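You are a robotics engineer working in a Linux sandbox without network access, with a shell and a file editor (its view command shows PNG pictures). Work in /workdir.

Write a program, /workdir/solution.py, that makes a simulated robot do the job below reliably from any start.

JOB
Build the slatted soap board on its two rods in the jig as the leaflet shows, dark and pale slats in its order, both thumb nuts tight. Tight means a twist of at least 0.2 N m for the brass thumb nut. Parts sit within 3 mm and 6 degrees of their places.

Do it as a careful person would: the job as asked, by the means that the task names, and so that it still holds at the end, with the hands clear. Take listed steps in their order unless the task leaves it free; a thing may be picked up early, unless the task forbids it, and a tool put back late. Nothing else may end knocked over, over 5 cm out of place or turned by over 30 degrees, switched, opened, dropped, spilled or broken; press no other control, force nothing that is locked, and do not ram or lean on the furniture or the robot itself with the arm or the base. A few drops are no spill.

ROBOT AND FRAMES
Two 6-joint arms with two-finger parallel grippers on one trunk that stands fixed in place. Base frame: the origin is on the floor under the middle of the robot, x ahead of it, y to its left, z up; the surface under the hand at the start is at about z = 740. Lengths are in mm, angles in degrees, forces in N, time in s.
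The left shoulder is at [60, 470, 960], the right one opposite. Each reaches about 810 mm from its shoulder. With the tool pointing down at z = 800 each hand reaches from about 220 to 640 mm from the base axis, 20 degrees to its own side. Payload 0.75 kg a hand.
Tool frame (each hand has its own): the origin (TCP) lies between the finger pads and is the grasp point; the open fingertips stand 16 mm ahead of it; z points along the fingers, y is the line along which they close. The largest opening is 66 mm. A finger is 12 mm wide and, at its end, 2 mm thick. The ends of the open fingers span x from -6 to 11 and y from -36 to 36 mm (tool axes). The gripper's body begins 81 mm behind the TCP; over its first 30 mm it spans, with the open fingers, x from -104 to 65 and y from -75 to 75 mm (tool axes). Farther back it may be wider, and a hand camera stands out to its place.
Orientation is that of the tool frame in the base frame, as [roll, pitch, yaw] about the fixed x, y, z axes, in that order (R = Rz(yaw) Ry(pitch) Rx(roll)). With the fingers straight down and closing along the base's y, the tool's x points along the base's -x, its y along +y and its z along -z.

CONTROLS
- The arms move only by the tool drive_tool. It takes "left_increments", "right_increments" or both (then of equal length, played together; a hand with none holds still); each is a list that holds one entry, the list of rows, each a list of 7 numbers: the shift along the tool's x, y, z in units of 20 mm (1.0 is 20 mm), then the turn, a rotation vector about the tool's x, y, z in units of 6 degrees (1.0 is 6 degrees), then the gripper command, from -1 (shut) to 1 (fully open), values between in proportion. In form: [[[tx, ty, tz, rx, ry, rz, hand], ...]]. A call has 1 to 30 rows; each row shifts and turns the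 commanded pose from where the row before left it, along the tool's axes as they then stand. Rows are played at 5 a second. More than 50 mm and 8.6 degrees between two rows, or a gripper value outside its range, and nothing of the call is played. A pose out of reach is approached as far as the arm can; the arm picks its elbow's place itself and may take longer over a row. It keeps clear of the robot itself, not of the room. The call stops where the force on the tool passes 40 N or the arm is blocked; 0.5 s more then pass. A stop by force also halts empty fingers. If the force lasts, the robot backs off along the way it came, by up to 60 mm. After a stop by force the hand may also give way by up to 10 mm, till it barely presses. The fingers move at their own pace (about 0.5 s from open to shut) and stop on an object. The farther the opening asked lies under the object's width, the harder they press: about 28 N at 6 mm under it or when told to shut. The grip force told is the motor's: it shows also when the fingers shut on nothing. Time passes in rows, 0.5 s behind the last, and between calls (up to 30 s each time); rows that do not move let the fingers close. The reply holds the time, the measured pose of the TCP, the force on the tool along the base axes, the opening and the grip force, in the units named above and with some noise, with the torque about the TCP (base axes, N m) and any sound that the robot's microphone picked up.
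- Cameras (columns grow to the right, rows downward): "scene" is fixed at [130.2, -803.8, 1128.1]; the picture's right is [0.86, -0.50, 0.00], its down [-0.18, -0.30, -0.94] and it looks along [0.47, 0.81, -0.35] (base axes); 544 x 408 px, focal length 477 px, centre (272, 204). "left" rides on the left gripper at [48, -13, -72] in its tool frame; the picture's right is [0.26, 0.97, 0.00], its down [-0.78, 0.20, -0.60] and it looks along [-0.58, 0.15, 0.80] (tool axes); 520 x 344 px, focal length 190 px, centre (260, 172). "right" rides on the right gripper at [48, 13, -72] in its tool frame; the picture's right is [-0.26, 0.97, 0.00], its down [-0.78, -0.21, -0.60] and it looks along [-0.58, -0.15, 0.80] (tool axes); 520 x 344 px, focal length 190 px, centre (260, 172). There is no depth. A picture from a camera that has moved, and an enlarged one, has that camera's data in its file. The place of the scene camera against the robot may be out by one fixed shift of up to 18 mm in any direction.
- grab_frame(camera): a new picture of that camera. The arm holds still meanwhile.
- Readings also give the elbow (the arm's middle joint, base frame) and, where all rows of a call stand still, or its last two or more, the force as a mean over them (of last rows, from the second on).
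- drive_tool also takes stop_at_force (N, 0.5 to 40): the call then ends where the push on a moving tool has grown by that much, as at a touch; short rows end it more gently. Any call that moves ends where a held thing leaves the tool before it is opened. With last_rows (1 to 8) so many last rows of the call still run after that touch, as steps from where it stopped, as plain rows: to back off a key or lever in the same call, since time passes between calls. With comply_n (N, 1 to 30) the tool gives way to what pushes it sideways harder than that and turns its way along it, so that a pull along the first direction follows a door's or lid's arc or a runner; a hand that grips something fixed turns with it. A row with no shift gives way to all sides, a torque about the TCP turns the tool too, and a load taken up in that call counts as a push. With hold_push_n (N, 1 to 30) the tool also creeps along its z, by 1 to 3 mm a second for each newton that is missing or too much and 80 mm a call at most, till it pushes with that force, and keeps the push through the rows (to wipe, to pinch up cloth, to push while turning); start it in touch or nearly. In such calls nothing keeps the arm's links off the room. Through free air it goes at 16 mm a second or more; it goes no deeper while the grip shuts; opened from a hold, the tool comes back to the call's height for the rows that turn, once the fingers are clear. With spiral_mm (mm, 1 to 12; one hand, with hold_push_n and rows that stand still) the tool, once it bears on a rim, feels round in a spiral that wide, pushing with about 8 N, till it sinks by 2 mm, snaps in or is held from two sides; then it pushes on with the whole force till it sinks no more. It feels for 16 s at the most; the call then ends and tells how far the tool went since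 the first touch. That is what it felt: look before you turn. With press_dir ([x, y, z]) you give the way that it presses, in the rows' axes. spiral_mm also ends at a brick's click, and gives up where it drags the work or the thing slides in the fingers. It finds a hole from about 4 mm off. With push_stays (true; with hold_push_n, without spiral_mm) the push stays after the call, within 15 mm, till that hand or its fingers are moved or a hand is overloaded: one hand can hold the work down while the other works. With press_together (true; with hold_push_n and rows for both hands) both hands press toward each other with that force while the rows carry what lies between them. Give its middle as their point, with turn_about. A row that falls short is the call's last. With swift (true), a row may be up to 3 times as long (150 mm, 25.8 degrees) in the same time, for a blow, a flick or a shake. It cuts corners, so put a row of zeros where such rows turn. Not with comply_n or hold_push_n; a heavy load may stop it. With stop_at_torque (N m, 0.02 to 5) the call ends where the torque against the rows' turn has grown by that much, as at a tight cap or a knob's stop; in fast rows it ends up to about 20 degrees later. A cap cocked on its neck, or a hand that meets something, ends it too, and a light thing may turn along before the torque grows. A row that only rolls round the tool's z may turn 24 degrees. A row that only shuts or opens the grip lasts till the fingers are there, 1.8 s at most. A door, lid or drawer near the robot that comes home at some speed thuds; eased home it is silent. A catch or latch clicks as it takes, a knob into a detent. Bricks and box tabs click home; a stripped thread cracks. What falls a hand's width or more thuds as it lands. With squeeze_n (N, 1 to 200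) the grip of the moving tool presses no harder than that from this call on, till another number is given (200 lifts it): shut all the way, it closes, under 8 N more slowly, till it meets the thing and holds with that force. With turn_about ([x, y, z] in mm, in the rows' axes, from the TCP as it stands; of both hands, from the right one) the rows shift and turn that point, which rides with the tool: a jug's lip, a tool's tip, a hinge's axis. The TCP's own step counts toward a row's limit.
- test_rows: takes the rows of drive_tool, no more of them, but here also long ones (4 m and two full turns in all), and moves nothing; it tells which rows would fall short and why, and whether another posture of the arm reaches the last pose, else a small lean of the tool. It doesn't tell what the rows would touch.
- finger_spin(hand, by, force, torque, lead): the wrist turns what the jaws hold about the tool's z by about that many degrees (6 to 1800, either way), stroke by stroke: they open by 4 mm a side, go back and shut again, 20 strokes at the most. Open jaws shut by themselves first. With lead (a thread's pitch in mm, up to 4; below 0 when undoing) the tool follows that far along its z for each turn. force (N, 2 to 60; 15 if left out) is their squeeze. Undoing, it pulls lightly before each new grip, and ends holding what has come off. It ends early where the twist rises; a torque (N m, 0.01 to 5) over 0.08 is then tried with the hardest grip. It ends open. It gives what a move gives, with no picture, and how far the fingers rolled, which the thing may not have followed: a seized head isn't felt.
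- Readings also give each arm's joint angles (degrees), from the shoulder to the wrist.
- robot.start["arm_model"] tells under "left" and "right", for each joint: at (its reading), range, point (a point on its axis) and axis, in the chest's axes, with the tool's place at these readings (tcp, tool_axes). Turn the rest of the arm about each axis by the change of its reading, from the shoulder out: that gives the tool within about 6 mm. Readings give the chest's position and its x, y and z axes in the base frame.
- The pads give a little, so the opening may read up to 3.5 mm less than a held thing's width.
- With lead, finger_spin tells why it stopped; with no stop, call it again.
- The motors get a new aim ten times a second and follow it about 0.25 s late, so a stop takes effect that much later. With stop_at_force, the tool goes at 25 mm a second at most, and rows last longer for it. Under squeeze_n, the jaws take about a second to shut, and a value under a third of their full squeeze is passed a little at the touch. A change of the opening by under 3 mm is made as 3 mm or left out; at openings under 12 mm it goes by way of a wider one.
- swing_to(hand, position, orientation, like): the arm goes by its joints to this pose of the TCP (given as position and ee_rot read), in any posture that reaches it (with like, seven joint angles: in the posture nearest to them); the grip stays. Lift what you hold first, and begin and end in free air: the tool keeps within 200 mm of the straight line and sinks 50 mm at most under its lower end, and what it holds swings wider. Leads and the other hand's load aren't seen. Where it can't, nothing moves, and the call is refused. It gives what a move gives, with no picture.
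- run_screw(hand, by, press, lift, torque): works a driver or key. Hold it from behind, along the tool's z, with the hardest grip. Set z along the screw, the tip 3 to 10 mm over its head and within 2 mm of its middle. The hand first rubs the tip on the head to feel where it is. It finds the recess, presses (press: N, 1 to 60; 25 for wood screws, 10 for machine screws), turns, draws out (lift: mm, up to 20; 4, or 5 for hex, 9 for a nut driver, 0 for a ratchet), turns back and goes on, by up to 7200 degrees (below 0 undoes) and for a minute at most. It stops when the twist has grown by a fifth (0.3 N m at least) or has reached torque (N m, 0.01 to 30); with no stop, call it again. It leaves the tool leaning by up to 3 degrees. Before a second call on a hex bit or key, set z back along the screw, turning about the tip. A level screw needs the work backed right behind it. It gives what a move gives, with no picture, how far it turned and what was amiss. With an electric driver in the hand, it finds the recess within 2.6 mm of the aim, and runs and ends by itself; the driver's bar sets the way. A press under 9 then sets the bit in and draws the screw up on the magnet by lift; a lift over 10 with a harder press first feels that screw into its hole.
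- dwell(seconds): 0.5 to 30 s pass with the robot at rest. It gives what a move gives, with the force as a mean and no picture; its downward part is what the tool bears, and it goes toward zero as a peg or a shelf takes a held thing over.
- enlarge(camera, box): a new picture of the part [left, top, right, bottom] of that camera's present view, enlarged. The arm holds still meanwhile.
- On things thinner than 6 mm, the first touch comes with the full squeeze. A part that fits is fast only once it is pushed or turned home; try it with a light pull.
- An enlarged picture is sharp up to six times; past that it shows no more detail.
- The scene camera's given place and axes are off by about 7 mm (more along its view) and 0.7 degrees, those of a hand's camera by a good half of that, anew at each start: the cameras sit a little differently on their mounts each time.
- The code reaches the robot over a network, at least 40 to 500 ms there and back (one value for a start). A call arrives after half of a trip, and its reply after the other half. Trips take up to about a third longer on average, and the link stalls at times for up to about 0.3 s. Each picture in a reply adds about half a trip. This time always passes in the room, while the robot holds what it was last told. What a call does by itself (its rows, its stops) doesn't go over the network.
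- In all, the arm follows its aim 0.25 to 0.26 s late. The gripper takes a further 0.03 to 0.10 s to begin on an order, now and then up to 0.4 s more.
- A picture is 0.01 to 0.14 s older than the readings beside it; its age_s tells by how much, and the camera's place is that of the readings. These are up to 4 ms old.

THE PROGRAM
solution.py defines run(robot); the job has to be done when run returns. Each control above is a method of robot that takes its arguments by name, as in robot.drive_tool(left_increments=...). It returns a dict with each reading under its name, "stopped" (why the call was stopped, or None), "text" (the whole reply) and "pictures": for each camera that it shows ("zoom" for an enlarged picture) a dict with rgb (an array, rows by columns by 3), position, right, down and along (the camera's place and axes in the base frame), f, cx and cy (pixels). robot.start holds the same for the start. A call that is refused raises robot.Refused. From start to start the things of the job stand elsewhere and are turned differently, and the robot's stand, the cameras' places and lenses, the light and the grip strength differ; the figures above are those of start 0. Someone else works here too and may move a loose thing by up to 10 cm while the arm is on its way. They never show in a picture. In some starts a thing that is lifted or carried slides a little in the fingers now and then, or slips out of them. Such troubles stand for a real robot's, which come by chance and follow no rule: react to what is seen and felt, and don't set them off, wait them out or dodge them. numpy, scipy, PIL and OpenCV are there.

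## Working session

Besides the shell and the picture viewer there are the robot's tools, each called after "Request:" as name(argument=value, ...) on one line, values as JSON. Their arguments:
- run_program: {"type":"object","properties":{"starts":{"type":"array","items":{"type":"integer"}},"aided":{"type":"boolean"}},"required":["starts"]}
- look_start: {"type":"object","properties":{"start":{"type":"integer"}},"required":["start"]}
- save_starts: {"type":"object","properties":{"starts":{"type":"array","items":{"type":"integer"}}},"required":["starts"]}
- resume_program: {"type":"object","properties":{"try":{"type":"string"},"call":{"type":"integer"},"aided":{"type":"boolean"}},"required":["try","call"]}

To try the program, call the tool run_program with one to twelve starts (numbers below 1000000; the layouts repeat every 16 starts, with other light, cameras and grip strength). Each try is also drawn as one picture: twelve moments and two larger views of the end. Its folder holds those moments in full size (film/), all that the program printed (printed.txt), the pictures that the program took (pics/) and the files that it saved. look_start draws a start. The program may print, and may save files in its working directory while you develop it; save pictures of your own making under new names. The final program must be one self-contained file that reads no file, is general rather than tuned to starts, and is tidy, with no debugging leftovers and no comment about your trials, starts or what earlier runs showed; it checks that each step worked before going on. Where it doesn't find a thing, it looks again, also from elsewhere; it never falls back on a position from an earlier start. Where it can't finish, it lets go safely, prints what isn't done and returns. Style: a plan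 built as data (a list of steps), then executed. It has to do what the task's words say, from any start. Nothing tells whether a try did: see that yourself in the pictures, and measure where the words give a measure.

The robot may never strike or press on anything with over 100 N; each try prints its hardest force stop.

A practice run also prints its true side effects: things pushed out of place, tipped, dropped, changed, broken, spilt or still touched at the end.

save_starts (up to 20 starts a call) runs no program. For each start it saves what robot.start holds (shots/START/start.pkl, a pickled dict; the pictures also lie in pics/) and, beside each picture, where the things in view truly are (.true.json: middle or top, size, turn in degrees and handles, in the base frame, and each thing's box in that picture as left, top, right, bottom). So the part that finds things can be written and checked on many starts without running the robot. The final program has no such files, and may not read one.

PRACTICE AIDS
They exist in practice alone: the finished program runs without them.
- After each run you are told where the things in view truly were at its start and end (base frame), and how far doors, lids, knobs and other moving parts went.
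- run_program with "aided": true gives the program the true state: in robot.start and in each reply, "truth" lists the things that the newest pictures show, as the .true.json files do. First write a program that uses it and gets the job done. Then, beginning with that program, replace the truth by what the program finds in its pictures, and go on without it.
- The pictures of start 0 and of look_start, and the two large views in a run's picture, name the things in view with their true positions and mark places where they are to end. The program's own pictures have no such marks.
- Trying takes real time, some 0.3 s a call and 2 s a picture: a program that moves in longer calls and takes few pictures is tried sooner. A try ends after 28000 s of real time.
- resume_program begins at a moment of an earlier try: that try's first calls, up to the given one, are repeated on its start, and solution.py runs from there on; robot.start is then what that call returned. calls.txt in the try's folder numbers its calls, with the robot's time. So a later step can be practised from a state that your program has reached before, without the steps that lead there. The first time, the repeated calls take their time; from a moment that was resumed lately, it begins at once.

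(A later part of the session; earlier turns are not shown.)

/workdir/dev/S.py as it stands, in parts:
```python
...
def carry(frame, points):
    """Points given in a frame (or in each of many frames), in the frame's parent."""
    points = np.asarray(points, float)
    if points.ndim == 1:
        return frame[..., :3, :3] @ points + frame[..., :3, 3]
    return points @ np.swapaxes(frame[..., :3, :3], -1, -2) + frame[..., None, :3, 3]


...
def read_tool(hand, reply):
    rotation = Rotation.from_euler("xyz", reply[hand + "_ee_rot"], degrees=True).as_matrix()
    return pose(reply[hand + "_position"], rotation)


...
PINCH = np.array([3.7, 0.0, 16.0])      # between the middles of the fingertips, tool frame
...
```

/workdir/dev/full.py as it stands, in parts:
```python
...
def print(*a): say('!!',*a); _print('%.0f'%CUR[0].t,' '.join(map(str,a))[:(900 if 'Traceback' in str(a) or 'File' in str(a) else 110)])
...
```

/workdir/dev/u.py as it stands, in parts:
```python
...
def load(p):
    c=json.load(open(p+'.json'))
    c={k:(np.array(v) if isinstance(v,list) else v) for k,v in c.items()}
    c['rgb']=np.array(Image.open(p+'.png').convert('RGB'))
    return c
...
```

View /workdir/dev/m.png

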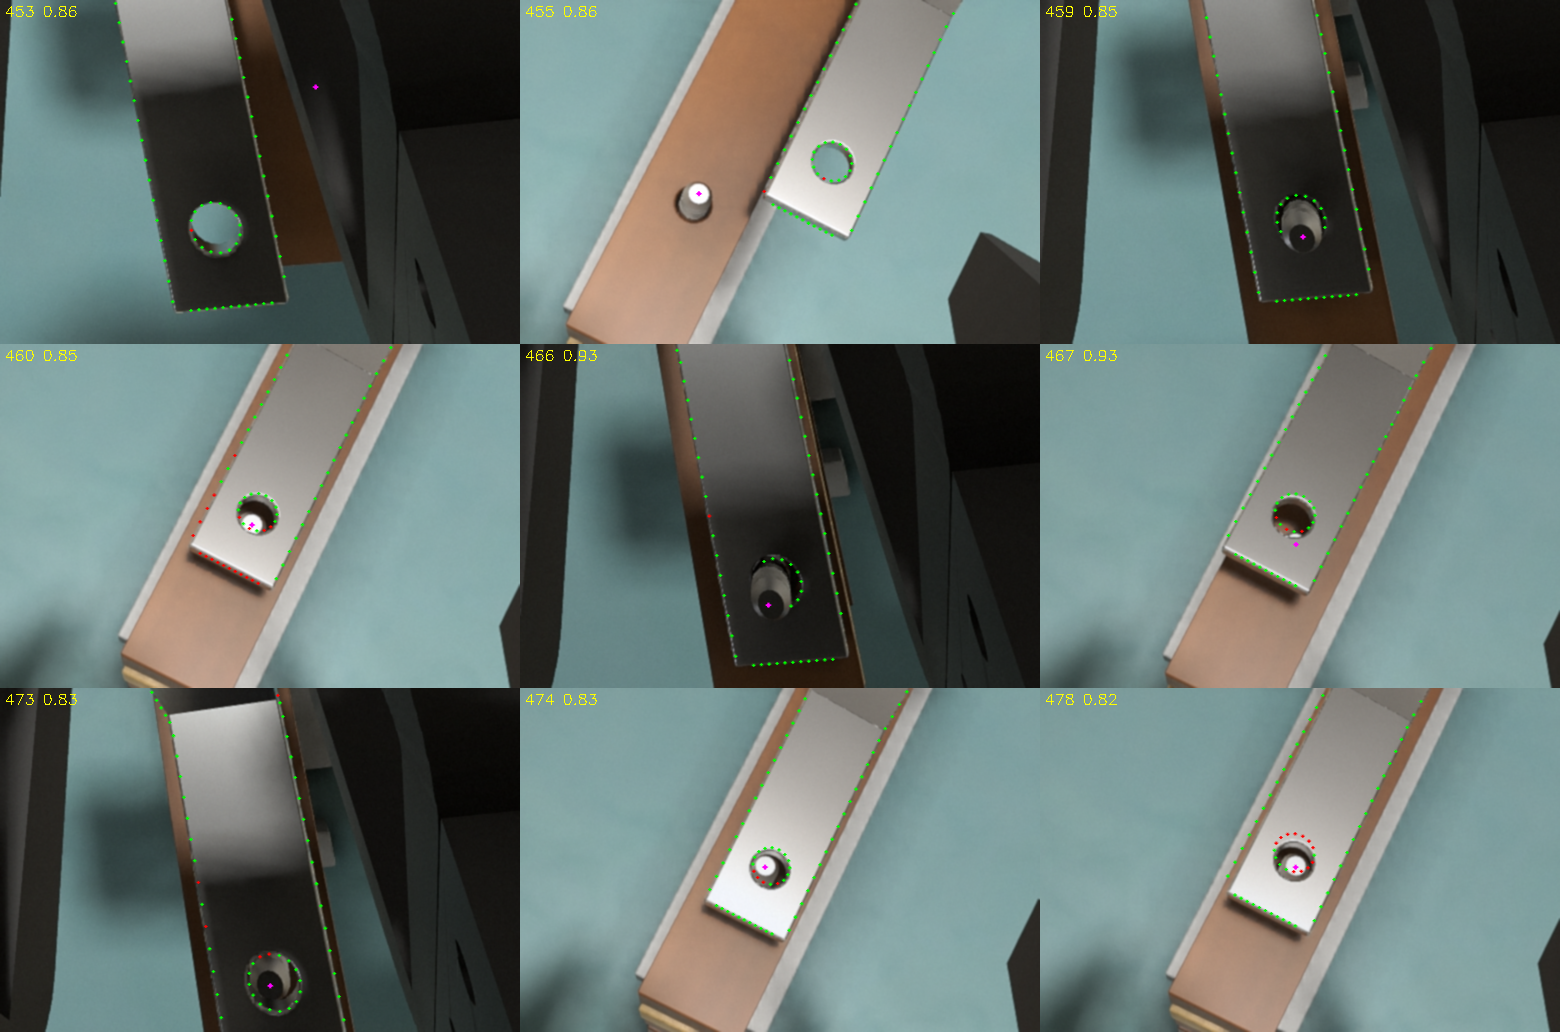

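```bash
cd /workdir/runs; for s in 3 5; do grep -v "CK\|swing\|settle\|  pin\|held\|STEP" 020_start$s/log.txt | awk '/take handle/{exit} 1' | sed 's/\[\[/[/g; s/\]\]/]/g; s/  */ /g; s/ grip \(spacer\|slat\) \([0-9.]*\) .* holes/ g \2/; s/close fit [a-z]*/cf/; s/ lean 0//; s/rests [a-z]*/R/; s/\[array.*//; s/#[0-9]* //' | awk '/take/{printf "\n"} {printf "%s | ", substr($0,1,110)}' | sed 's/| [0-9]* /| /g'; echo; done
```

```text
38 survey [5, 1, 2, 11] [('sld', -63, 417, 757), ('slp', -30, 347, 757), ('slp', -30, 293, 758), ('sld', -30,  | 
38 take spacer right [ 39. -171. 754.] tilt 38 cost 0.3 | cf 0.90 [ 39. -171.4 753.1] lean 1 | g 0.91 [-24.2, 2.5, 6.6] | g 1.00 [-1.9, -1.0, -8.8] | R True 0.96 [-0.5, -0.7, 0.3] | 
79 take spacer right [ -74. -119. 753.] tilt 38 cost 0.3 | cf 0.90 [ -74. -119.4 753.4] | g 0.93 [-21.5, -8.4, 8.1] | g 0.98 [-1.4, 0.5, -8.7] | R True 0.93 [-0.1, 0.7, 0.6] | 
103 take slat left [-30. 293. 758.] tilt 20 cost 3.4 | cf 1.00 [-29.7 293.4 757.9] | g 1.00 [-21.7, 13.1, 7.3], [-20.4, 13.2, 0.3] | g 0.80 [-0.1, -0.1, -5.8], [0.0, 0.3, 6.7] | g 0.91 [-0.9, 0.7, -5.7], [-1.0, 0.7, -7.4] | led [ 1.2 -0.5 46.9] planned 45 open 23.2  | R True 0.99 [-0.2, 1.1, 0.3], [-0.6, 1.1, -0.6] | 
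156 take spacer right [ -20. -215. 753.] tilt 38 cost 0.3 | cf 0.91 [ -20.4 -215. 752.6] lean 1 | g 0.99 [-1.3, -23.1, 12.2] | g 0.98 [-0.3, 0.1, -9.0] | R True 0.88 [-0.5, -1.0, 0.0] | 
182 take spacer right [ 95. -100. 753.] tilt 38 cost 0.3 | cf 0.88 [ 95. -100. 752.6] lean 2 | g 0.94 [-0.6, -22.9, 6.3] | g 1.00 [-0.4, -0.1, -8.4] | R False 0.88 [-1.2, -2.3, 9.7] | R True 0.84 [-0.7, -0.2, -0.8] | 
231 take slat left [-30. 185. 757.] tilt 20 cost 1.3 | cf 0.91 [-29.8 185. 756.8] | g 0.94 [-22.6, 11.4, 12.2], [-23.2, 11.8, -0.8] | g 0.81 [-1.2, 0.3, -9.9], [-1.3, 0.7, 2.0] | g 0.81 [-0.6, 0.8, -8.0], [-1.0, 0.8, -9.1] | led [ 0.9 0.2 15.9] planned 15 open 23.2  | R True 0.97 [-0.2, 0.7, -1.3], [-0.7, 0.7, 0.6] | 
279 take spacer right [-161. -15. 753.] tilt 26 cost 1.0 | cf 0.92 [-160.9 -14.4 753.3] lean 2 | g 0.97 [3.2, -16.9, 10.1] | g 1.00 [-0.6, 0.9, -7.0] | R True 0.92 [0.2, 0.1, 0.8] | 
321 take spacer right [ 137. -216. 750.] tilt 54 cost 1.7 | cf 0.75 [ 136.7 -215.5 749.4] lean 33 | g 0.96 [-18.7, -10.5, 5.3] | g 0.96 [-0.5, -0.0, -7.1] | R True 0.82 [0.1, -0.3, 0.0] | 
362 take slat left [-30. 239. 757.] tilt 20 cost 0.8 | cf 0.96 [-30. 239.3 757. ] | g 0.90 [-22.6, 10.6, 10.5], [-22.4, 10.6, 13.2] | g 0.83 [-0.3, 0.7, -4.8], [-0.0, 0.9, 3.7] | g 0.89 [0.7, 1.0, -7.3], [1.2, 1.1, -10.8] | led [0.5 0.5 1.8] planned 2 open 23.2  | R True 0.95 [-0.9, 1.1, -0.4], [-0.5, 1.1, 0.5] | 
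412 take spacer right [-176. -139. 754.] tilt 38 cost 0.2 | cf 0.94 [-176.1 -139.3 753.7] | g 1.00 [0.5, -22.7, 11.3] | g 1.00 [-0.3, 0.5, -6.4] | R True 0.93 [-0.2, 0.2, 0.7] | 
447 take spacer right [ -34. -308. 753.] tilt 38 cost 0.2 | cf 0.91 [ -34.4 -308.4 752.5] lean 1 | g 0.83 [-9.2, -21.8, 11.0] | g 1.00 [0.1, 0.7, -9.4] | R True 0.91 [-0.5, 0.6, 0.4] | 
479 take slat left [-30. 347. 757.] tilt 12 cost 2.0 | cf 1.00 [-29.7 346.9 757.8] | g 0.98 [-22.1, 10.9, 10.6], [-21.6, 10.9, 11.8] | g 1.00 [-0.7, 0.2, -7.2], [-0.5, 0.5, 3.5] | g 0.90 [-1.3, 1.1, -5.8], [-1.9, 1.1, -9.1] | led [0.9 0.3 3.3] planned 2 open 23.2  | R True 0.97 [-0.6, 1.0, 1.8], [-0.7, 1.0, 1.8] | 
530 take spacer right [-177. -200. 753.] tilt 38 cost 0.2 | cf 0.85 [-177.1 -200.2 753.2] | g 0.98 [0.6, -23.8, 9.1] | g 1.00 [0.3, -0.2, -7.3] | R True 0.89 [0.6, 0.8, -0.2] | 
556 take spacer right [ 111. -316. 753.] tilt 38 cost 0.2 | cf 0.77 [ 111.2 -315.3 753.1] lean 1 | g 1.00 [-4.3, -22.5, 11.2] | g 0.97 [-0.7, -0.2, -8.9] | R True 0.80 [0.1, 1.1, 0.1] | 
602 take slat left [-63. 417. 757.] tilt 16 cost 1.2 | cf 0.93 [-63.9 417.4 757.5] | g 0.89 [-25.1, 12.1, 7.5], [-24.9, 12.1, 8.5] | g 0.86 [-0.6, 1.0, -7.4], [-1.0, 1.2, 2.2] | g 0.81 [-0.3, 1.5, -6.8], [-0.9, 1.6, -9.8] | led [ 0.8 -0.6 6.5] planned 2 open 23.2  | R True 0.95 [0.8, 0.0, 0.3], [-0.7, 0.0, -0.7] | 
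34 survey [5, 1, 2, 10] [('sld', -30, 401, 758), ('slp', -30, 293, 757), ('slp', -30, 347, 758), ('sld', -30,  | 
34 take spacer right [-62. -42. 753.] tilt 38 cost 0.3 | cf 0.92 [-62.3 -43. 754.1] lean 1 | g 0.88 [-22.9, 3.7, 7.1] | g 0.97 [0.3, 0.8, -8.7] | R True 0.97 [0.8, 0.5, 0.5] | 
55 take spacer right [ 80. -121. 753.] tilt 38 cost 0.3 | cf 0.93 [ 80. -120.2 752.8] lean 2 | g 0.88 [-22.9, -2.2, 10.3] | g 0.99 [1.3, 1.2, -4.7] | R True 0.94 [0.7, 1.2, 0.7] | 
88 take slat left [-30. 293. 757.] tilt 24 cost 3.3 | cf 1.00 [-29.9 291.6 757.4] | g 0.94 [-19.9, 14.3, 12.2], [-22.1, 14.3, 9.9] | g 0.91 [0.2, 0.7, -5.6], [-0.5, 1.2, 7.8] | g 0.82 [0.0, 1.6, -6.8], [0.0, 1.6, -8.0] | led [-1. -0.2 44.6] planned 45 open 23.2  | R True 0.98 [0.0, 1.1, 0.8], [0.7, 1.1, -0.0] | 
139 take spacer right [ 97. -22. 753.] tilt 38 cost 0.3 | cf 0.92 [ 97.2 -22.6 753.4] | g 0.88 [-0.2, -24.0, 8.2] | g 1.00 [-1.3, 0.3, -7.4] | R True 0.86 [-0.3, -0.3, 0.6] | 
181 take spacer right [ -96. -221. 753.] tilt 38 cost 0.3 | cf 0.93 [ -96.2 -221.5 753.5] lean 1 | g 0.89 [0.3, -23.2, 9.7] | g 0.98 [0.1, 0.3, -8.0] | R True 0.89 [-0.5, -0.9, 1.2] | 
212 take slat left [-30. 185. 757.] tilt 24 cost 1.6 | cf 0.92 [-29.9 183.5 756.7] | g 0.91 [-23.7, 11.9, 12.9], [-23.8, 12.5, -2.1] | g 0.82 [0.5, 1.0, -5.9], [0.5, 1.3, 4.9] | g 0.79 [-0.3, 1.6, -6.3], [-0.4, 1.6, -7.7] | led [ 0.5 -0.1 17. ] planned 15 open 23.5  | R True 0.98 [-0.8, 0.7, -0.7], [-0.9, 0.7, 0.4] | 
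261 take spacer right [ 46. -282. 753.] tilt 38 cost 0.2 | cf 0.86 [ 45.6 -282. 753.5] | g 0.91 [1.4, -21.6, 8.7] | g 0.98 [-1.0, 0.1, -8.8] | R True 0.95 [0.4, -0.2, 1.0] | 
281 take spacer right [-197. -96. 750.] tilt 38 cost 0.3 | cf 0.85 [-198.2 -96.7 750. ] lean 33 | g 0.91 [-0.2, -24.1, 9.6] | g 1.00 [-0.2, 0.0, -8.3] | R False 0.84 [-1.4, -1.8, 5.5] | R True 0.92 [-0.6, -0.6, 0.6] | 
328 take slat left [-30. 239. 757.] tilt 24 cost 1.0 | cf 0.95 [-29.9 237.4 757. ] | survey [3, 1, 2, 5] [('sld', -30, 402, 758), ('slp', -30, 347, 758), ('sld', -31, 240, 757), ('ha', -118,  | 
365 take slat left [-31. 240. 757.] tilt 24 cost 1.0 | cf 0.96 [-30.9 237.2 757.4] | g 0.95 [-21.3, 13.9, 12.9], [-22.3, 13.9, 12.8] | g 0.83 [0.9, 0.8, -7.0], [0.8, 1.2, 5.2] | g 0.78 [0.2, 1.2, -4.8], [-0.6, 1.2, -7.4] | led [-0.6 -1.6 5.1] planned 2 open 23.2  | R True 0.97 [-0.7, -0.0, -1.3], [-0.5, -0.0, -0.9] | 
410 take spacer right [-142. -303. 753.] tilt 38 cost 0.2 | cf 0.95 [-142.3 -303.6 752.9] | g 0.92 [0.3, -22.4, 10.9] | g 0.98 [-1.2, 0.5, -8.0] | R True 0.94 [0.3, -0.8, 0.9] | 
439 take spacer right [ 117. -325. 753.] tilt 38 cost 0.2 | cf 0.95 [ 116.9 -325.2 753.1] lean 2 | g 0.93 [-0.9, -22.8, 6.5] | g 0.92 [0.3, 1.8, -9.2] | R True 0.93 [-0.4, -0.0, 0.8] | 
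468 take slat left [-30. 347. 758.] tilt 24 cost 1.8 | cf 0.88 [-30.2 344.7 757.2] | g 0.91 [-21.8, 12.1, 10.3], [-23.8, 12.1, 8.4] | g 0.94 [1.1, 1.3, -6.6], [1.4, 1.6, 5.1] | g 0.92 [0.9, 2.0, -7.1], [0.4, 2.0, -9.0] | led [ 0.4 -1.1 3.6] planned 2 open 23.2  | R True 0.93 [-0.4, 0.6, 0.4], [-0.6, 0.6, -0.4] | 
509 take spacer right [ 73. -349. 753.] tilt 38 cost 0.2 | cf 0.81 [ 71.6 -348.2 753.3] lean 1 | g 0.91 [-1.2, -23.8, 10.0] | g 1.00 [-0.2, 0.6, -8.4] | R True 0.87 [-0.5, -0.9, 0.4] | 
543 take spacer right [ 124. -366. 751.] tilt 50 cost 1.0 | cf 0.94 [ 131. -368.6 748.9] lean 32 | !! put a spacer on the left rod at 883 mm: the spacer lies otherwise | 
554 take spacer right [-197. -320. 750.] tilt 74 cost 10.6 | cf 0.13 [-192.4 -311.5 749.7] lean 28 | !! put a spacer on the left rod at 883 mm: the spacer is not where it was | survey [1, 1, 2, 1] [('sld', -30, 401, 757), ('ha', -118, 21, 748), ('nu', -178, -25, 754), ('nu', -181, - | 
587 take spacer right [ 131. -368. 749.] tilt 38 cost 0.3 | cf 0.87 [ 130.8 -368.7 748.5] lean 30 | g 0.94 [-25.5, -1.9, 9.5] | g 0.97 [-0.6, 0.6, -6.7] | R True 0.78 [0.3, 0.3, 0.3] | 
625 take slat left [-30. 401. 757.] tilt 24 cost 2.6 | cf 0.93 [-30.2 401. 756.8] | g 0.92 [-21.8, 11.3, 13.1], [-21.1, 11.3, 12.8] | g 0.85 [0.6, 1.2, -7.8], [-0.0, 1.5, 3.4] | g 0.81 [0.4, 1.4, -5.0], [-0.1, 1.4, -6.0] | led [ 3.3 0.2 12.8] planned 2 open 23.5  | R True 0.98 [-0.7, 1.0, -1.4], [-0.9, 1.0, -2.1] | 
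```

```bash
cd /workdir/runs; for s in 0 8; do grep -v "CK\|swing\|settle\|  pin\|held\|STEP" 020_start$s/log.txt | awk '/take handle/{exit} 1' | sed 's/\[\[/[/g; s/\]\]/]/g; s/  */ /g; s/ grip \(spacer\|slat\) \([0-9.]*\) .* holes/ g \2/; s/close fit [a-z]*\( [0-9.]*\).*/cf\1/; s/ lean 0//; s/rests [a-z]*/R/; s/\[array.*//; s/#[0-9]* //' | awk '/take/{printf "\n"} {printf "%s | ", substr($0,1,70)}' | sed 's/| [0-9]* /| /g; s/g \([0-9.]*\) \[[^|]*2[0-9]\.[0-9],[^|]*|/g \1/'; echo; grep -c swing 020_start$s/log.txt; done
```

```text
38 survey [5, 1, 2, 10] [('slp', -30, 347, 757), ('slp', -30, 293, 757 | 
38 take spacer right [ 38. -83. 754.] tilt -2 cost 9.2 | cf 0.72 | shift to [-160. 105. 755.] | g 0.84 [-163.2, 8.8, -139.9] | cf 0.82 | 
78 take spacer right [ -27. -190. 753.] tilt 38 cost 0.3 | cf 0.90 | g 0.96 [-19.3, 16.4, 11.1] | g 0.97 [0.9, -0.8, -7.2] | R True 0.96 [0.6, -0.4, 1.4] | 
112 take spacer right [100. -29. 754.] tilt 38 cost 0.3 | cf 0.89 | g 0.97 g 0.98 [0.3, 0.4, -8.7] | R True 0.92 [0.9, 1.0, 0.8] | 
149 take slat left [-30. 293. 757.] tilt 40 cost 0.5 | cf 1.00 | g 0.99 g 1.00 [0.7, -0.3, -7.9], [2.2, 0.1, 3.2] | g 0.95 [0.9, -0.3, -6.4], [1.6, -0.3, -9.3] | led [ 0. -1.9 5.8] planned 2 open 23.0  | R True 0.98 [0.8, -0.3, 0.9], [-0.8, -0.3, -0.5] | 
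202 take spacer right [ 119. -140. 753.] tilt 38 cost 0.2 | cf 0.87 | g 0.94 g 0.96 [-0.5, 0.6, -7.9] | R True 0.89 [-0.7, -0.4, 0.5] | 
226 take spacer right [ 49. -273. 753.] tilt 38 cost 0.3 | cf 0.92 | g 0.97 g 1.00 [0.8, 0.4, -10.4] | R False 0.86 [-1.3, -1.4, 4.9] | R True 0.90 [-0.5, -0.5, -0.5] | 
284 take slat left [-30. 185. 757.] tilt 36 cost 0.3 | cf 0.99 | g 0.97 g 0.89 [0.2, 0.0, -3.8], [0.4, 0.4, 7.3] | g 0.89 [1.3, 0.5, -8.2], [0.9, 0.5, -9.9] | led [-0.2 0.3 1.7] planned 2 open 23.0  | R True 0.98 [-0.3, 0.0, -1.1], [0.2, 0.0, 0.7] | 
335 take spacer right [-159. 104. 753.] tilt 38 cost 0.2 | cf 0.94 | g 0.99 g 1.00 [-0.1, 0.5, -7.4] | R True 0.95 [-0.0, -1.0, 0.9] | 
381 take spacer right [ 123. -245. 753.] tilt 38 cost 0.3 | cf 0.88 | g 0.99 g 1.00 [0.7, 0.5, -10.4] | R False 0.85 [-1.5, -1.2, 5.6] | R True 0.89 [-0.4, -0.1, 0.6] | 
420 take slat left [-30. 239. 757.] tilt 36 cost 0.3 | cf 0.97 | g 0.98 g 0.93 [1.4, -0.2, -9.0], [1.0, 0.0, 1.4] | g 0.86 [0.7, -0.2, -7.3], [0.7, -0.2, -7.4] | led [-0.6 0.7 1.3] planned 2 open 23.0  | R True 0.98 [-0.7, 0.2, -1.2], [0.0, 0.3, 0.4] | 
471 take spacer right [ 12. -300. 754.] tilt 38 cost 0.2 | cf 0.88 | g 1.00 g 1.00 [-1.0, -0.3, -9.7] | R True 0.95 [0.2, -0.2, 0.8] | 
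496 take spacer right [-199. -103. 749.] tilt 38 cost 0.3 | cf 0.87 | g 1.00 g 0.94 [0.2, 0.8, -9.0] | R True 0.94 [-0.5, -0.1, 0.8] | 
546 take slat left [-30. 347. 757.] tilt 40 cost 0.4 | cf 1.00 | g 0.99 g 0.97 [-0.9, -0.2, -10.0], [-0.8, 0.1, 1.2] | g 0.92 [0.3, 0.9, -8.8], [0.1, 0.9, -12.4] | led [13.2 0.3 23.5] planned 2 open 23.4  | R False 0.66 [0.2, -1.7, 2.8], [-0.9, -1.5, 10.9] | R False 1.00 [0.5, 0.3, 23.1], [-1.3, 0.7, 10.5] | press_home | R True 0.97 [0.7, 0.9, -0.7], [-0.1, 0.9, -0.7] | 
614 take spacer right [-114. -308. 753.] tilt 38 cost 0.2 | cf 0.96 | g 0.99 g 0.96 [0.8, 0.5, -7.8] | R True 0.91 [0.1, 0.2, 0.1] | 
651 take spacer right [ 103. -332. 753.] tilt 38 cost 0.2 | cf 0.91 | g 1.00 g 0.98 [-0.6, 0.3, -9.5] | R True 0.89 [-0.1, 0.4, 0.2] | 
680 take slat left [ 43. 448. 749.] tilt 36 cost 1.9 | cf 0.87 | g 0.98 g 0.93 [0.2, -0.5, -3.8], [0.9, -0.1, 8.2] | g 0.86 [0.9, 0.7, -7.5], [0.5, 0.7, -9.4] | led [ 0.4 -0.7 0.7] planned 2 open 23.0  | R True 0.99 [-0.3, -0.3, -0.8], [0.1, -0.3, -0.6] | 
33
36 survey [5, 1, 2, 10] [('sld', -30, 401, 757), ('slp', -30, 347, 758 | 
36 take spacer right [-58. -17. 753.] tilt 30 cost 0.4 | cf 0.93 | shift to [-160. 130. 755.] | g 1.00 [-160.6, 35.7, -133.0] | cf 0.92 | 
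55 take spacer right [ 71. 23. 753.] tilt -42 cost 2.8 | cf 0.89 | shift to [-160. 30. 755.] | g 0.88 [-160.0, -66.4, -133.0] | cf 0.79 | 
85 take spacer right [ -54. -105. 753.] tilt 38 cost 0.3 | cf 0.93 | g 0.94 g 0.98 [0.1, -0.4, -8.7] | R True 0.96 [0.5, -0.9, 0.5] | 
111 take spacer right [ 88. -122. 753.] tilt 42 cost 0.8 | cf 0.87 | g 0.95 g 1.00 [0.0, -0.5, -10.1] | R True 0.93 [0.9, 0.2, 0.5] | 
143 take slat left [-30. 293. 758.] tilt 56 cost 4.3 | cf 1.00 | g 1.00 g 1.00 [1.4, -0.9, 0.3], [2.3, -0.3, 14.9] | g 1.00 [0.7, -0.6, -6.6], [1.0, -0.2, 5.9] | g 0.96 [0.0, -0.2, -7.5], [0.1, -0.2, -8.8] | led [ 0.3 -0.4 45.3] planned 45 open 23.1  | R True 0.97 [0.2, 0.1, 0.9], [0.3, 0.1, 1.8] | 
196 take spacer right [-159. 28. 753.] tilt 38 cost 0.2 | cf 0.88 | g 0.98 g 0.98 [0.3, -0.1, -8.5] | R True 0.89 [-0.5, -0.4, 0.3] | 
236 take spacer right [-160. 130. 753.] tilt 42 cost 0.4 | cf 0.90 | g 0.94 g 0.98 [-0.2, 1.0, -7.7] | R True 0.85 [-0.2, 0.6, 0.1] | 
270 take slat left [-30. 185. 757.] tilt 56 cost 2.7 | cf 1.00 | g 0.99 g 0.94 [-1.6, 0.8, -12.0], [-1.0, 1.1, -1.9] | g 0.91 [0.4, 1.5, -9.6], [0.8, 1.5, -11.5] | led [ 1.1 0.7 13. ] planned 15 open 23.1  | R True 0.94 [-0.0, 2.0, 2.3], [-0.3, 2.0, -0.5] | 
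316 take spacer right [-155. -181. 753.] tilt 38 cost 0.2 | cf 0.85 | g 0.96 g 0.97 [0.8, 0.8, -7.4] | R True 0.94 [-0.1, -0.2, 1.3] | 
346 take spacer right [ 123. -259. 753.] tilt 38 cost 0.4 | cf 0.89 | g 0.94 g 1.00 [-0.0, 1.0, -1.9] | g 0.98 [0.3, -0.7, -11.0] | R True 0.85 [-0.1, 0.2, 0.9] | 
398 take slat left [-30. 239. 757.] tilt 52 cost 1.7 | cf 1.00 | g 0.99 g 0.96 [-0.4, 1.3, -9.8], [0.5, 1.6, -0.3] | g 0.90 [-0.0, 1.6, -10.8], [0.9, 1.7, -13.5] | led [1.5 0.3 1.2] planned 2 open 23.1  | R True 0.94 [-0.5, 0.4, 0.1], [0.6, 0.5, 0.1] | 
442 take spacer right [-153. -232. 753.] tilt 38 cost 0.2 | cf 0.94 | g 0.96 g 0.97 [1.4, 0.4, -7.6] | R True 0.95 [0.9, -0.2, 0.6] | 
465 take spacer right [-196. -197. 750.] tilt 42 cost 0.4 | cf 0.88 | g 0.94 g 1.00 [0.6, -0.7, -7.3] | R True 0.79 [-0.3, 0.1, 0.8] | 
500 take slat left [-30. 347. 758.] tilt 56 cost 1.4 | cf 1.00 | g 1.00 g 1.00 [-0.8, 0.1, -13.1], [-0.8, 0.5, -1.9] | g 0.96 [-1.1, 1.0, -9.8], [-1.0, 1.0, -11.4] | led [1.5 0.7 2.7] planned 2 open 23.1  | R True 0.98 [-0.3, 0.8, -0.3], [-0.6, 0.8, 1.3] | 
558 take spacer right [ -88. -319. 753.] tilt 38 cost 0.2 | cf 0.92 | g 1.00 g 0.95 [1.3, 0.4, -6.0] | R True 0.91 [0.7, 0.2, -0.0] | 
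584 take spacer right [-173. -286. 754.] tilt 42 cost 0.4 | cf 0.88 | g 0.95 g 0.91 [0.3, 1.6, -8.6] | R True 0.88 [0.3, 0.3, 0.4] | 
614 take slat left [-30. 401. 757.] tilt 56 cost 1.4 | cf 1.00 | g 1.00 g 1.00 [-1.1, 0.1, -7.9], [-0.7, 0.4, 2.6] | g 0.94 [-0.4, 0.4, -8.0], [-0.7, 0.4, -9.5] | led [0.1 0.2 2.3] planned 2 open 23.1  | R True 0.97 [0.0, 0.2, 0.1], [-0.7, 0.2, -0.4] | 
31
```

View /workdir/runs/020_start5/film.png

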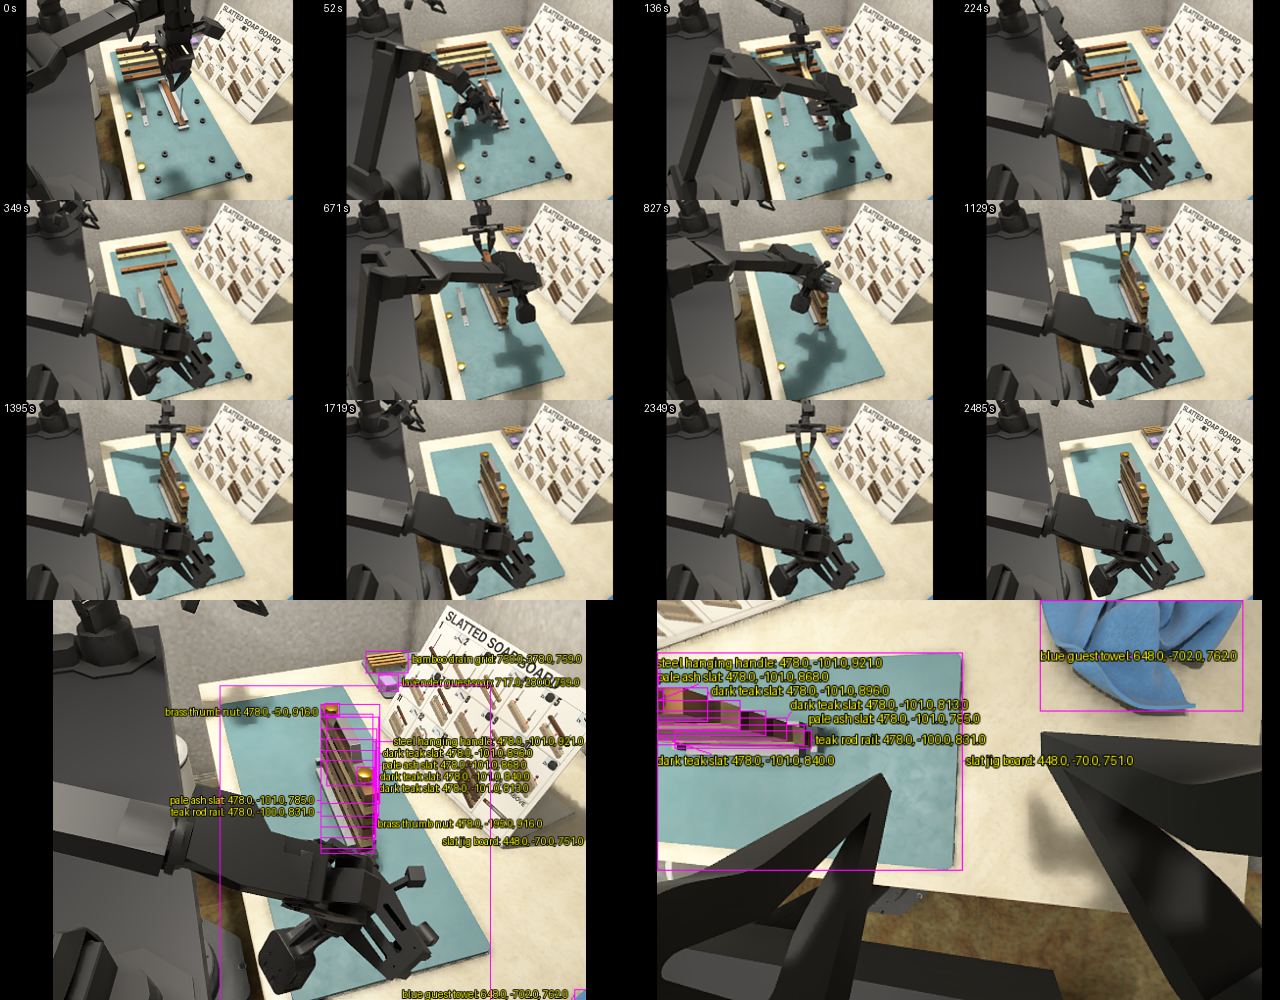

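```bash
cd /workdir/dev; cat > tq.py <<'E'
import pickle,sys,numpy as np
from S import *
np.set_printoptions(precision=2,suppress=True,linewidth=200)
for s in (0,5,8):
    L=pickle.load(open(f'../runs/020_start{s}/log.pkl','rb'))[0]; seg=[]; last=0
    for n,(name,k,r) in enumerate(L,1):
        if 'stop_at_torque' in k:
            h='left' if 'left_increments' in k else 'right'
            if n-last>4: seg.append([])
            last=n; T=read_tool(h,r); arm=(T[:3,3]-carry(T,PINCH))/1000
            seg[-1].append((n,h,r[h+'_gripper_force'],r[h+'_wrist_torque'][2]+np.cross(arm,r[h+'_contact_force'])[2],r['stopped'],r[h+'_opening']))
    for g in seg:
        if len(g)>3: print(s,g[0][0],g[0][1],'grip %.0f'%g[0][2],' '.join(('S' if 'torque' in x[4] else 'L') if x[4] else '%d'%(100*x[3])+'*'*(x[5]<24) for x in g))
E
python3 tq.py; grep -h gripper_force -r ../runs/0*/printed.txt | head -3; python3 - <<'E'
import pickle,glob
for f in sorted(glob.glob('/workdir/runs/*/log.pkl')):
    try:
        L=pickle.load(open(f,'rb'))[0]; print(f.split('/')[-2],[round(max([r.get(h+'_gripper_force',0) for _,_,r in L])) for h in('left','right')],end='; ')
    except Exception as e: pass
E
```

```text
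0 538 right grip 28 20 20 21 19 17 18 19 21 18 25 18 23 21 19 20 22 22 31 34 43 S 22 22 19 19 22 27 23 27 38 42 19* 17* 9* 26* 22* 32* 32* 31* S 30 35 33 23 27 33 32 25 28* 30*
0 646 right grip 28 31 34 35 29 38 35 0 31 41 36 34 34 34 31 30 23 35 38 39 41 34 37 40 42 39 41 L
0 724 right grip 28 55 56 55 53 48 58 S 69 65 64 65 68 64 63 63 74 69 72 50 S 56 60 58 59 58 46 54 48* S 64 62 63 66 61 63 55 61 S 67 61 68 66 68
0 820 right grip 28 59 66 60 67 S 51 49 52 52 50 49 51 50 44 50 51 51 48 49 46 48 50 51 52 45 53 47 47 46 45 52 51 47 52 51 51 40 48 48 49 49 46
0 911 right grip 28 46 49 45 42 47 45 50 42* 48 47 49 49* 48 48 50 55 47 46 49 46 53 46 45 48 51 58 39 47 53 55 62 48 51 23 58 48 51 46* 61* 62* 61* 57*
0 1001 right grip 28 49 55* 57 62* 52 48 52 63* 62* 61* 50* 55* 54* 62* 63* 63* 56* 53 62* 58*
5 538 right grip 32 11 12 8 14 13 13 7 9 16 11 14 13 11 12 17 15 12 13 13 11 13 11 10 14 20 38 S 23 S 12* 18 27 25 S S
5 640 left grip 33 48 49 49 49 52 50 47 46 46 47 46 46 48 48 47 48 48 49 53 48 51 44 47 50 47 52 43 57 50 49 53 48 51 51 64 81 89 S 78 80 59 65 69 75 78 S 65 57 61 73 74 69 83 81 78 69 61 71 74
5 766 left grip 33 65 74 81 82 76 81 78 84 77 85 80 S 82 87 85 77 82 36* 78 44* 67 65 46*
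5 820 left grip 33 79 63 58 71 65 69 S 73 69 69 68 70 68 73 75 65 61 71 L
5 887 left grip 33 77 75 81 74 80 80 82 71 76 78 83 77 78 81 80 84 56 75 75 80 84 79 83 83 86 83 84 87 82 87 84 83 82 82 87 87 87 86 84 83 92 86 85 85 S 85 82 85 82 81 84 80 84 82 82 81 83 86 85 85 81
5 1016 left grip 33 81 81 83 79 79 79 76 85 90 78 76 87 81 81 81 77 79 15*
5 1089 left grip 32 83 85 86 90 89 82 81 82 86 88 84 86 87 80 82 81 83 87 88 34* 78 41* 78 38*
8 529 right grip 33 16 14 17 21 19 20 18 18 17 18 18 17 21 17 18 22 21 19 19 20 16 16 20 16 22 21 17 24 16 33 23 L
8 619 right grip 33 66 73 61 60 57 55 49 46 50 51 48 55 54 50 54 53 58 61 58 54 60 56 59 58 68 63 68 57 61 55 71 58 58 71 70 S 30 50 50 55 52 52 51 51 51 51 51 46 46
8 724 right grip 33 S 37* 69 73 65 63 67 66 65 72 66 69 49 59 59 59 S 45 57 58 61 58 50 54 55 60 54 S 56 58 60 45 61 45 55 43 62 55 59 53 58 56 58* S 58 57 56 57 59 54
8 834 right grip 33 56 39 57 49 60 57 54 55 43 51 63 32 55 60 55 57 54 59 60 59 62 59 56 57 59 55 57 53 60 53 60 47 54 52 54 S 43 41 45 46 59 45 52 60 39 44 57 35 46
8 939 right grip 33 57 47 44 43 55 46 47 43 48 40* 50* 49 46 44* 38 52* 54* 57* 38* 54* 41* 56* 49* 52* 55* 58* 60* 55* 46* 55* 38* 53* 40* L
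8 1033 right grip 33 55* 55 61 53 57 58 55 56 41 49 43 46 42 44 42 50 44 48 45 40* 43 41* 6* 44* 42* 50* 45* 55* 47* 65* 46* S 58 56 60 45 46 47 42 58 57 48 46 27 45 42 49 45 52 47
8 1140 right grip 33 48 51 44 52 45 46 60 60 47 46 62 45 57 44 42 54 58 54 59 46 45 44 44 56 56 58 45 47 57 45 39 44 46 44 47 49 46 45 4 43 45 39 55 45 44 42 44* 44 45*
left_gripper_force: 0.1
right_gripper_force: 0.0
left_gripper_force: 0.0
007_start0 [0, 28]; 007_start10 [0, 27]; 007_start11 [0, 33]; 007_start15 [0, 30]; 007_start4 [0, 32]; 007_start6 [0, 24]; 007_start7 [0, 34]; 007_start8 [0, 34]; 008_start3 [0, 0]; 009_start0 [0, 29]; 009_start11 [33, 34]; 009_start8 [0, 0]; 010_start0 [29, 29]; 010_start11 [0, 0]; 011_start0 [0, 28]; 012_start0 [0, 29]; 013_start0 [0, 0]; 015_start0 [0, 0]; 016_start0 [28, 28]; 016_start3 [0, 0]; 016_start5 [34, 34]; 016_start8 [34, 33]; 020_start0 [29, 29]; 020_start3 [34, 34]; 020_start5 [34, 34]; 020_start8 [34, 34]; 
```

```bash
cd /workdir/dev; python3 - <<'E'
import pickle
L=pickle.load(open('../runs/012_start0/log.pkl','rb'))[0]
for n,(name,k,r) in list(enumerate(L,1))[-22:]:
    t=[x for x in r.get('truth',[]) if 'nut' in x.get('name','')]
    print(n,name,len(r.get('truth',[])),[{a:b for a,b in x.items() if a not in('name','box','boxes')} for x in t][:2])
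E
```

```text
26 enlarge 0 []
27 drive_tool 0 []
28 enlarge 0 []
29 enlarge 0 []
30 drive_tool 0 []
31 drive_tool 0 []
32 drive_tool 0 []
33 enlarge 0 []
34 enlarge 0 []
35 drive_tool 0 []
36 enlarge 0 []
37 enlarge 0 []
38 drive_tool 0 []
39 drive_tool 0 []
40 drive_tool 0 []
41 drive_tool 0 []
42 drive_tool 0 []
43 enlarge 0 []
44 enlarge 0 []
45 drive_tool 0 []
46 enlarge 0 []
47 enlarge 0 []
```

```bash
cd /workdir/dev; python3 - <<'E'
import pickle,glob
for f in sorted(glob.glob('../runs/*/log.pkl')):
    try: L=pickle.load(open(f,'rb'))[0]
    except Exception: continue
    c=[(n,name) for n,(name,k,r) in enumerate(L,1) if r.get('truth')]
    if c: print(f,len(c),len(L),set(x[1] for x in c)); T=L[c[-1][0]-1][2]['truth']
print(type(T)); print([t for t in T if 'nut' in str(t)][:1] or T[0])
E
grep -l nut shots/*/pics/*.true.json ../shots/*/pics/*.true.json 2>/dev/null | head -1 | xargs python3 -c "
import json,sys
print([t for t in json.load(open(sys.argv[1])) if 'nut' in str(t)][:1])"
```

```text
[]Traceback (most recent call last):
  File "<stdin>", line 5, in <module>
ValueError: too many values to unpack (expected 3)
```

```bash
cd /workdir/dev; python3 - <<'E'
import pickle,glob
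for f in sorted(glob.glob('../runs/*/log.pkl')):
    try:
        L=pickle.load(open(f,'rb'))[0]
        c=[(n,name) for n,(name,k,r) in enumerate(L,1) if r.get('truth')]
    except Exception: continue
    if c: print(f,len(c),len(L),set(x[1] for x in c)); T=L[c[-1][0]-1][2]['truth']; print(str(T)[:500])
E
grep -rl "thumb nut" ../shots --include=*.true.json | head -1 | xargs grep -o '.\{30\}thumb nut.\{300\}' | head -2; grep -rn "truth" e*.py p*.py q*.py t*.py | head
```

```text
ef.py:43:    for t in truth(s):
tdet.py:5:    off=np.r_[np.add([528,-100],SHIFT[s%16]),0]; T=T or ov.truth(s); n={}; used=set()
```

```bash
cd /workdir; f=$(ls shots/0/pics/*right*.true.json); python3 -c "
import json
T=json.load(open('$f')); print(type(T),len(T)); print(str(T)[:900])"; cat dev/mk.py
```

```text
<class 'dict'> 2
{'time_s': 0.0, 'things': [{'name': 'slat spacer', 'centre': [566.0, -183.0, 753.0], 'size': [18.0, 18.0, 10.0], 'yaw': -103.0, 'tilt': 0, 'foot_top_z': [748.0, 758.0], 'box': [374, 96, 388, 107]}, {'name': 'slat spacer', 'centre': [631.0, -432.0, 753.0], 'size': [18.0, 18.0, 10.0], 'yaw': -103.0, 'tilt': 0, 'foot_top_z': [748.0, 758.0], 'box': [263, 159, 272, 169]}, {'name': 'pale ash slat', 'centre': [498.0, 193.0, 757.0], 'size': [260.0, 24.0, 18.0], 'yaw': 0.0, 'tilt': 0, 'foot_top_z': [748.0, 766.0]}, {'name': 'slat spacer', 'centre': [414.0, -408.0, 753.0], 'size': [18.0, 18.0, 10.0], 'yaw': 113.0, 'tilt': 0, 'foot_top_z': [748.0, 758.0], 'box': [237, 50, 249, 64]}, {'name': 'slat spacer', 'centre': [647.0, -240.0, 753.0], 'size': [18.0, 18.0, 10.0], 'yaw': -4.0, 'tilt': 0, 'foot_top_z': [748.0, 758.0]}, {'name': 'dark teak slat', 'centre': [498.0, 85.0, 757.0], 'size': [260.0, 24.
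import glob,sys
def build(extra=()):
    return ''.join(open(f).read() for f in sorted(glob.glob('/workdir/src/[0-9]*.py')))+''.join(open(f).read() for f in extra)
if __name__=='__main__':
    open('/workdir/dev/S.py','w').write(build())
    open('/workdir/solution.py','w').write(build(sys.argv[1:]))
```

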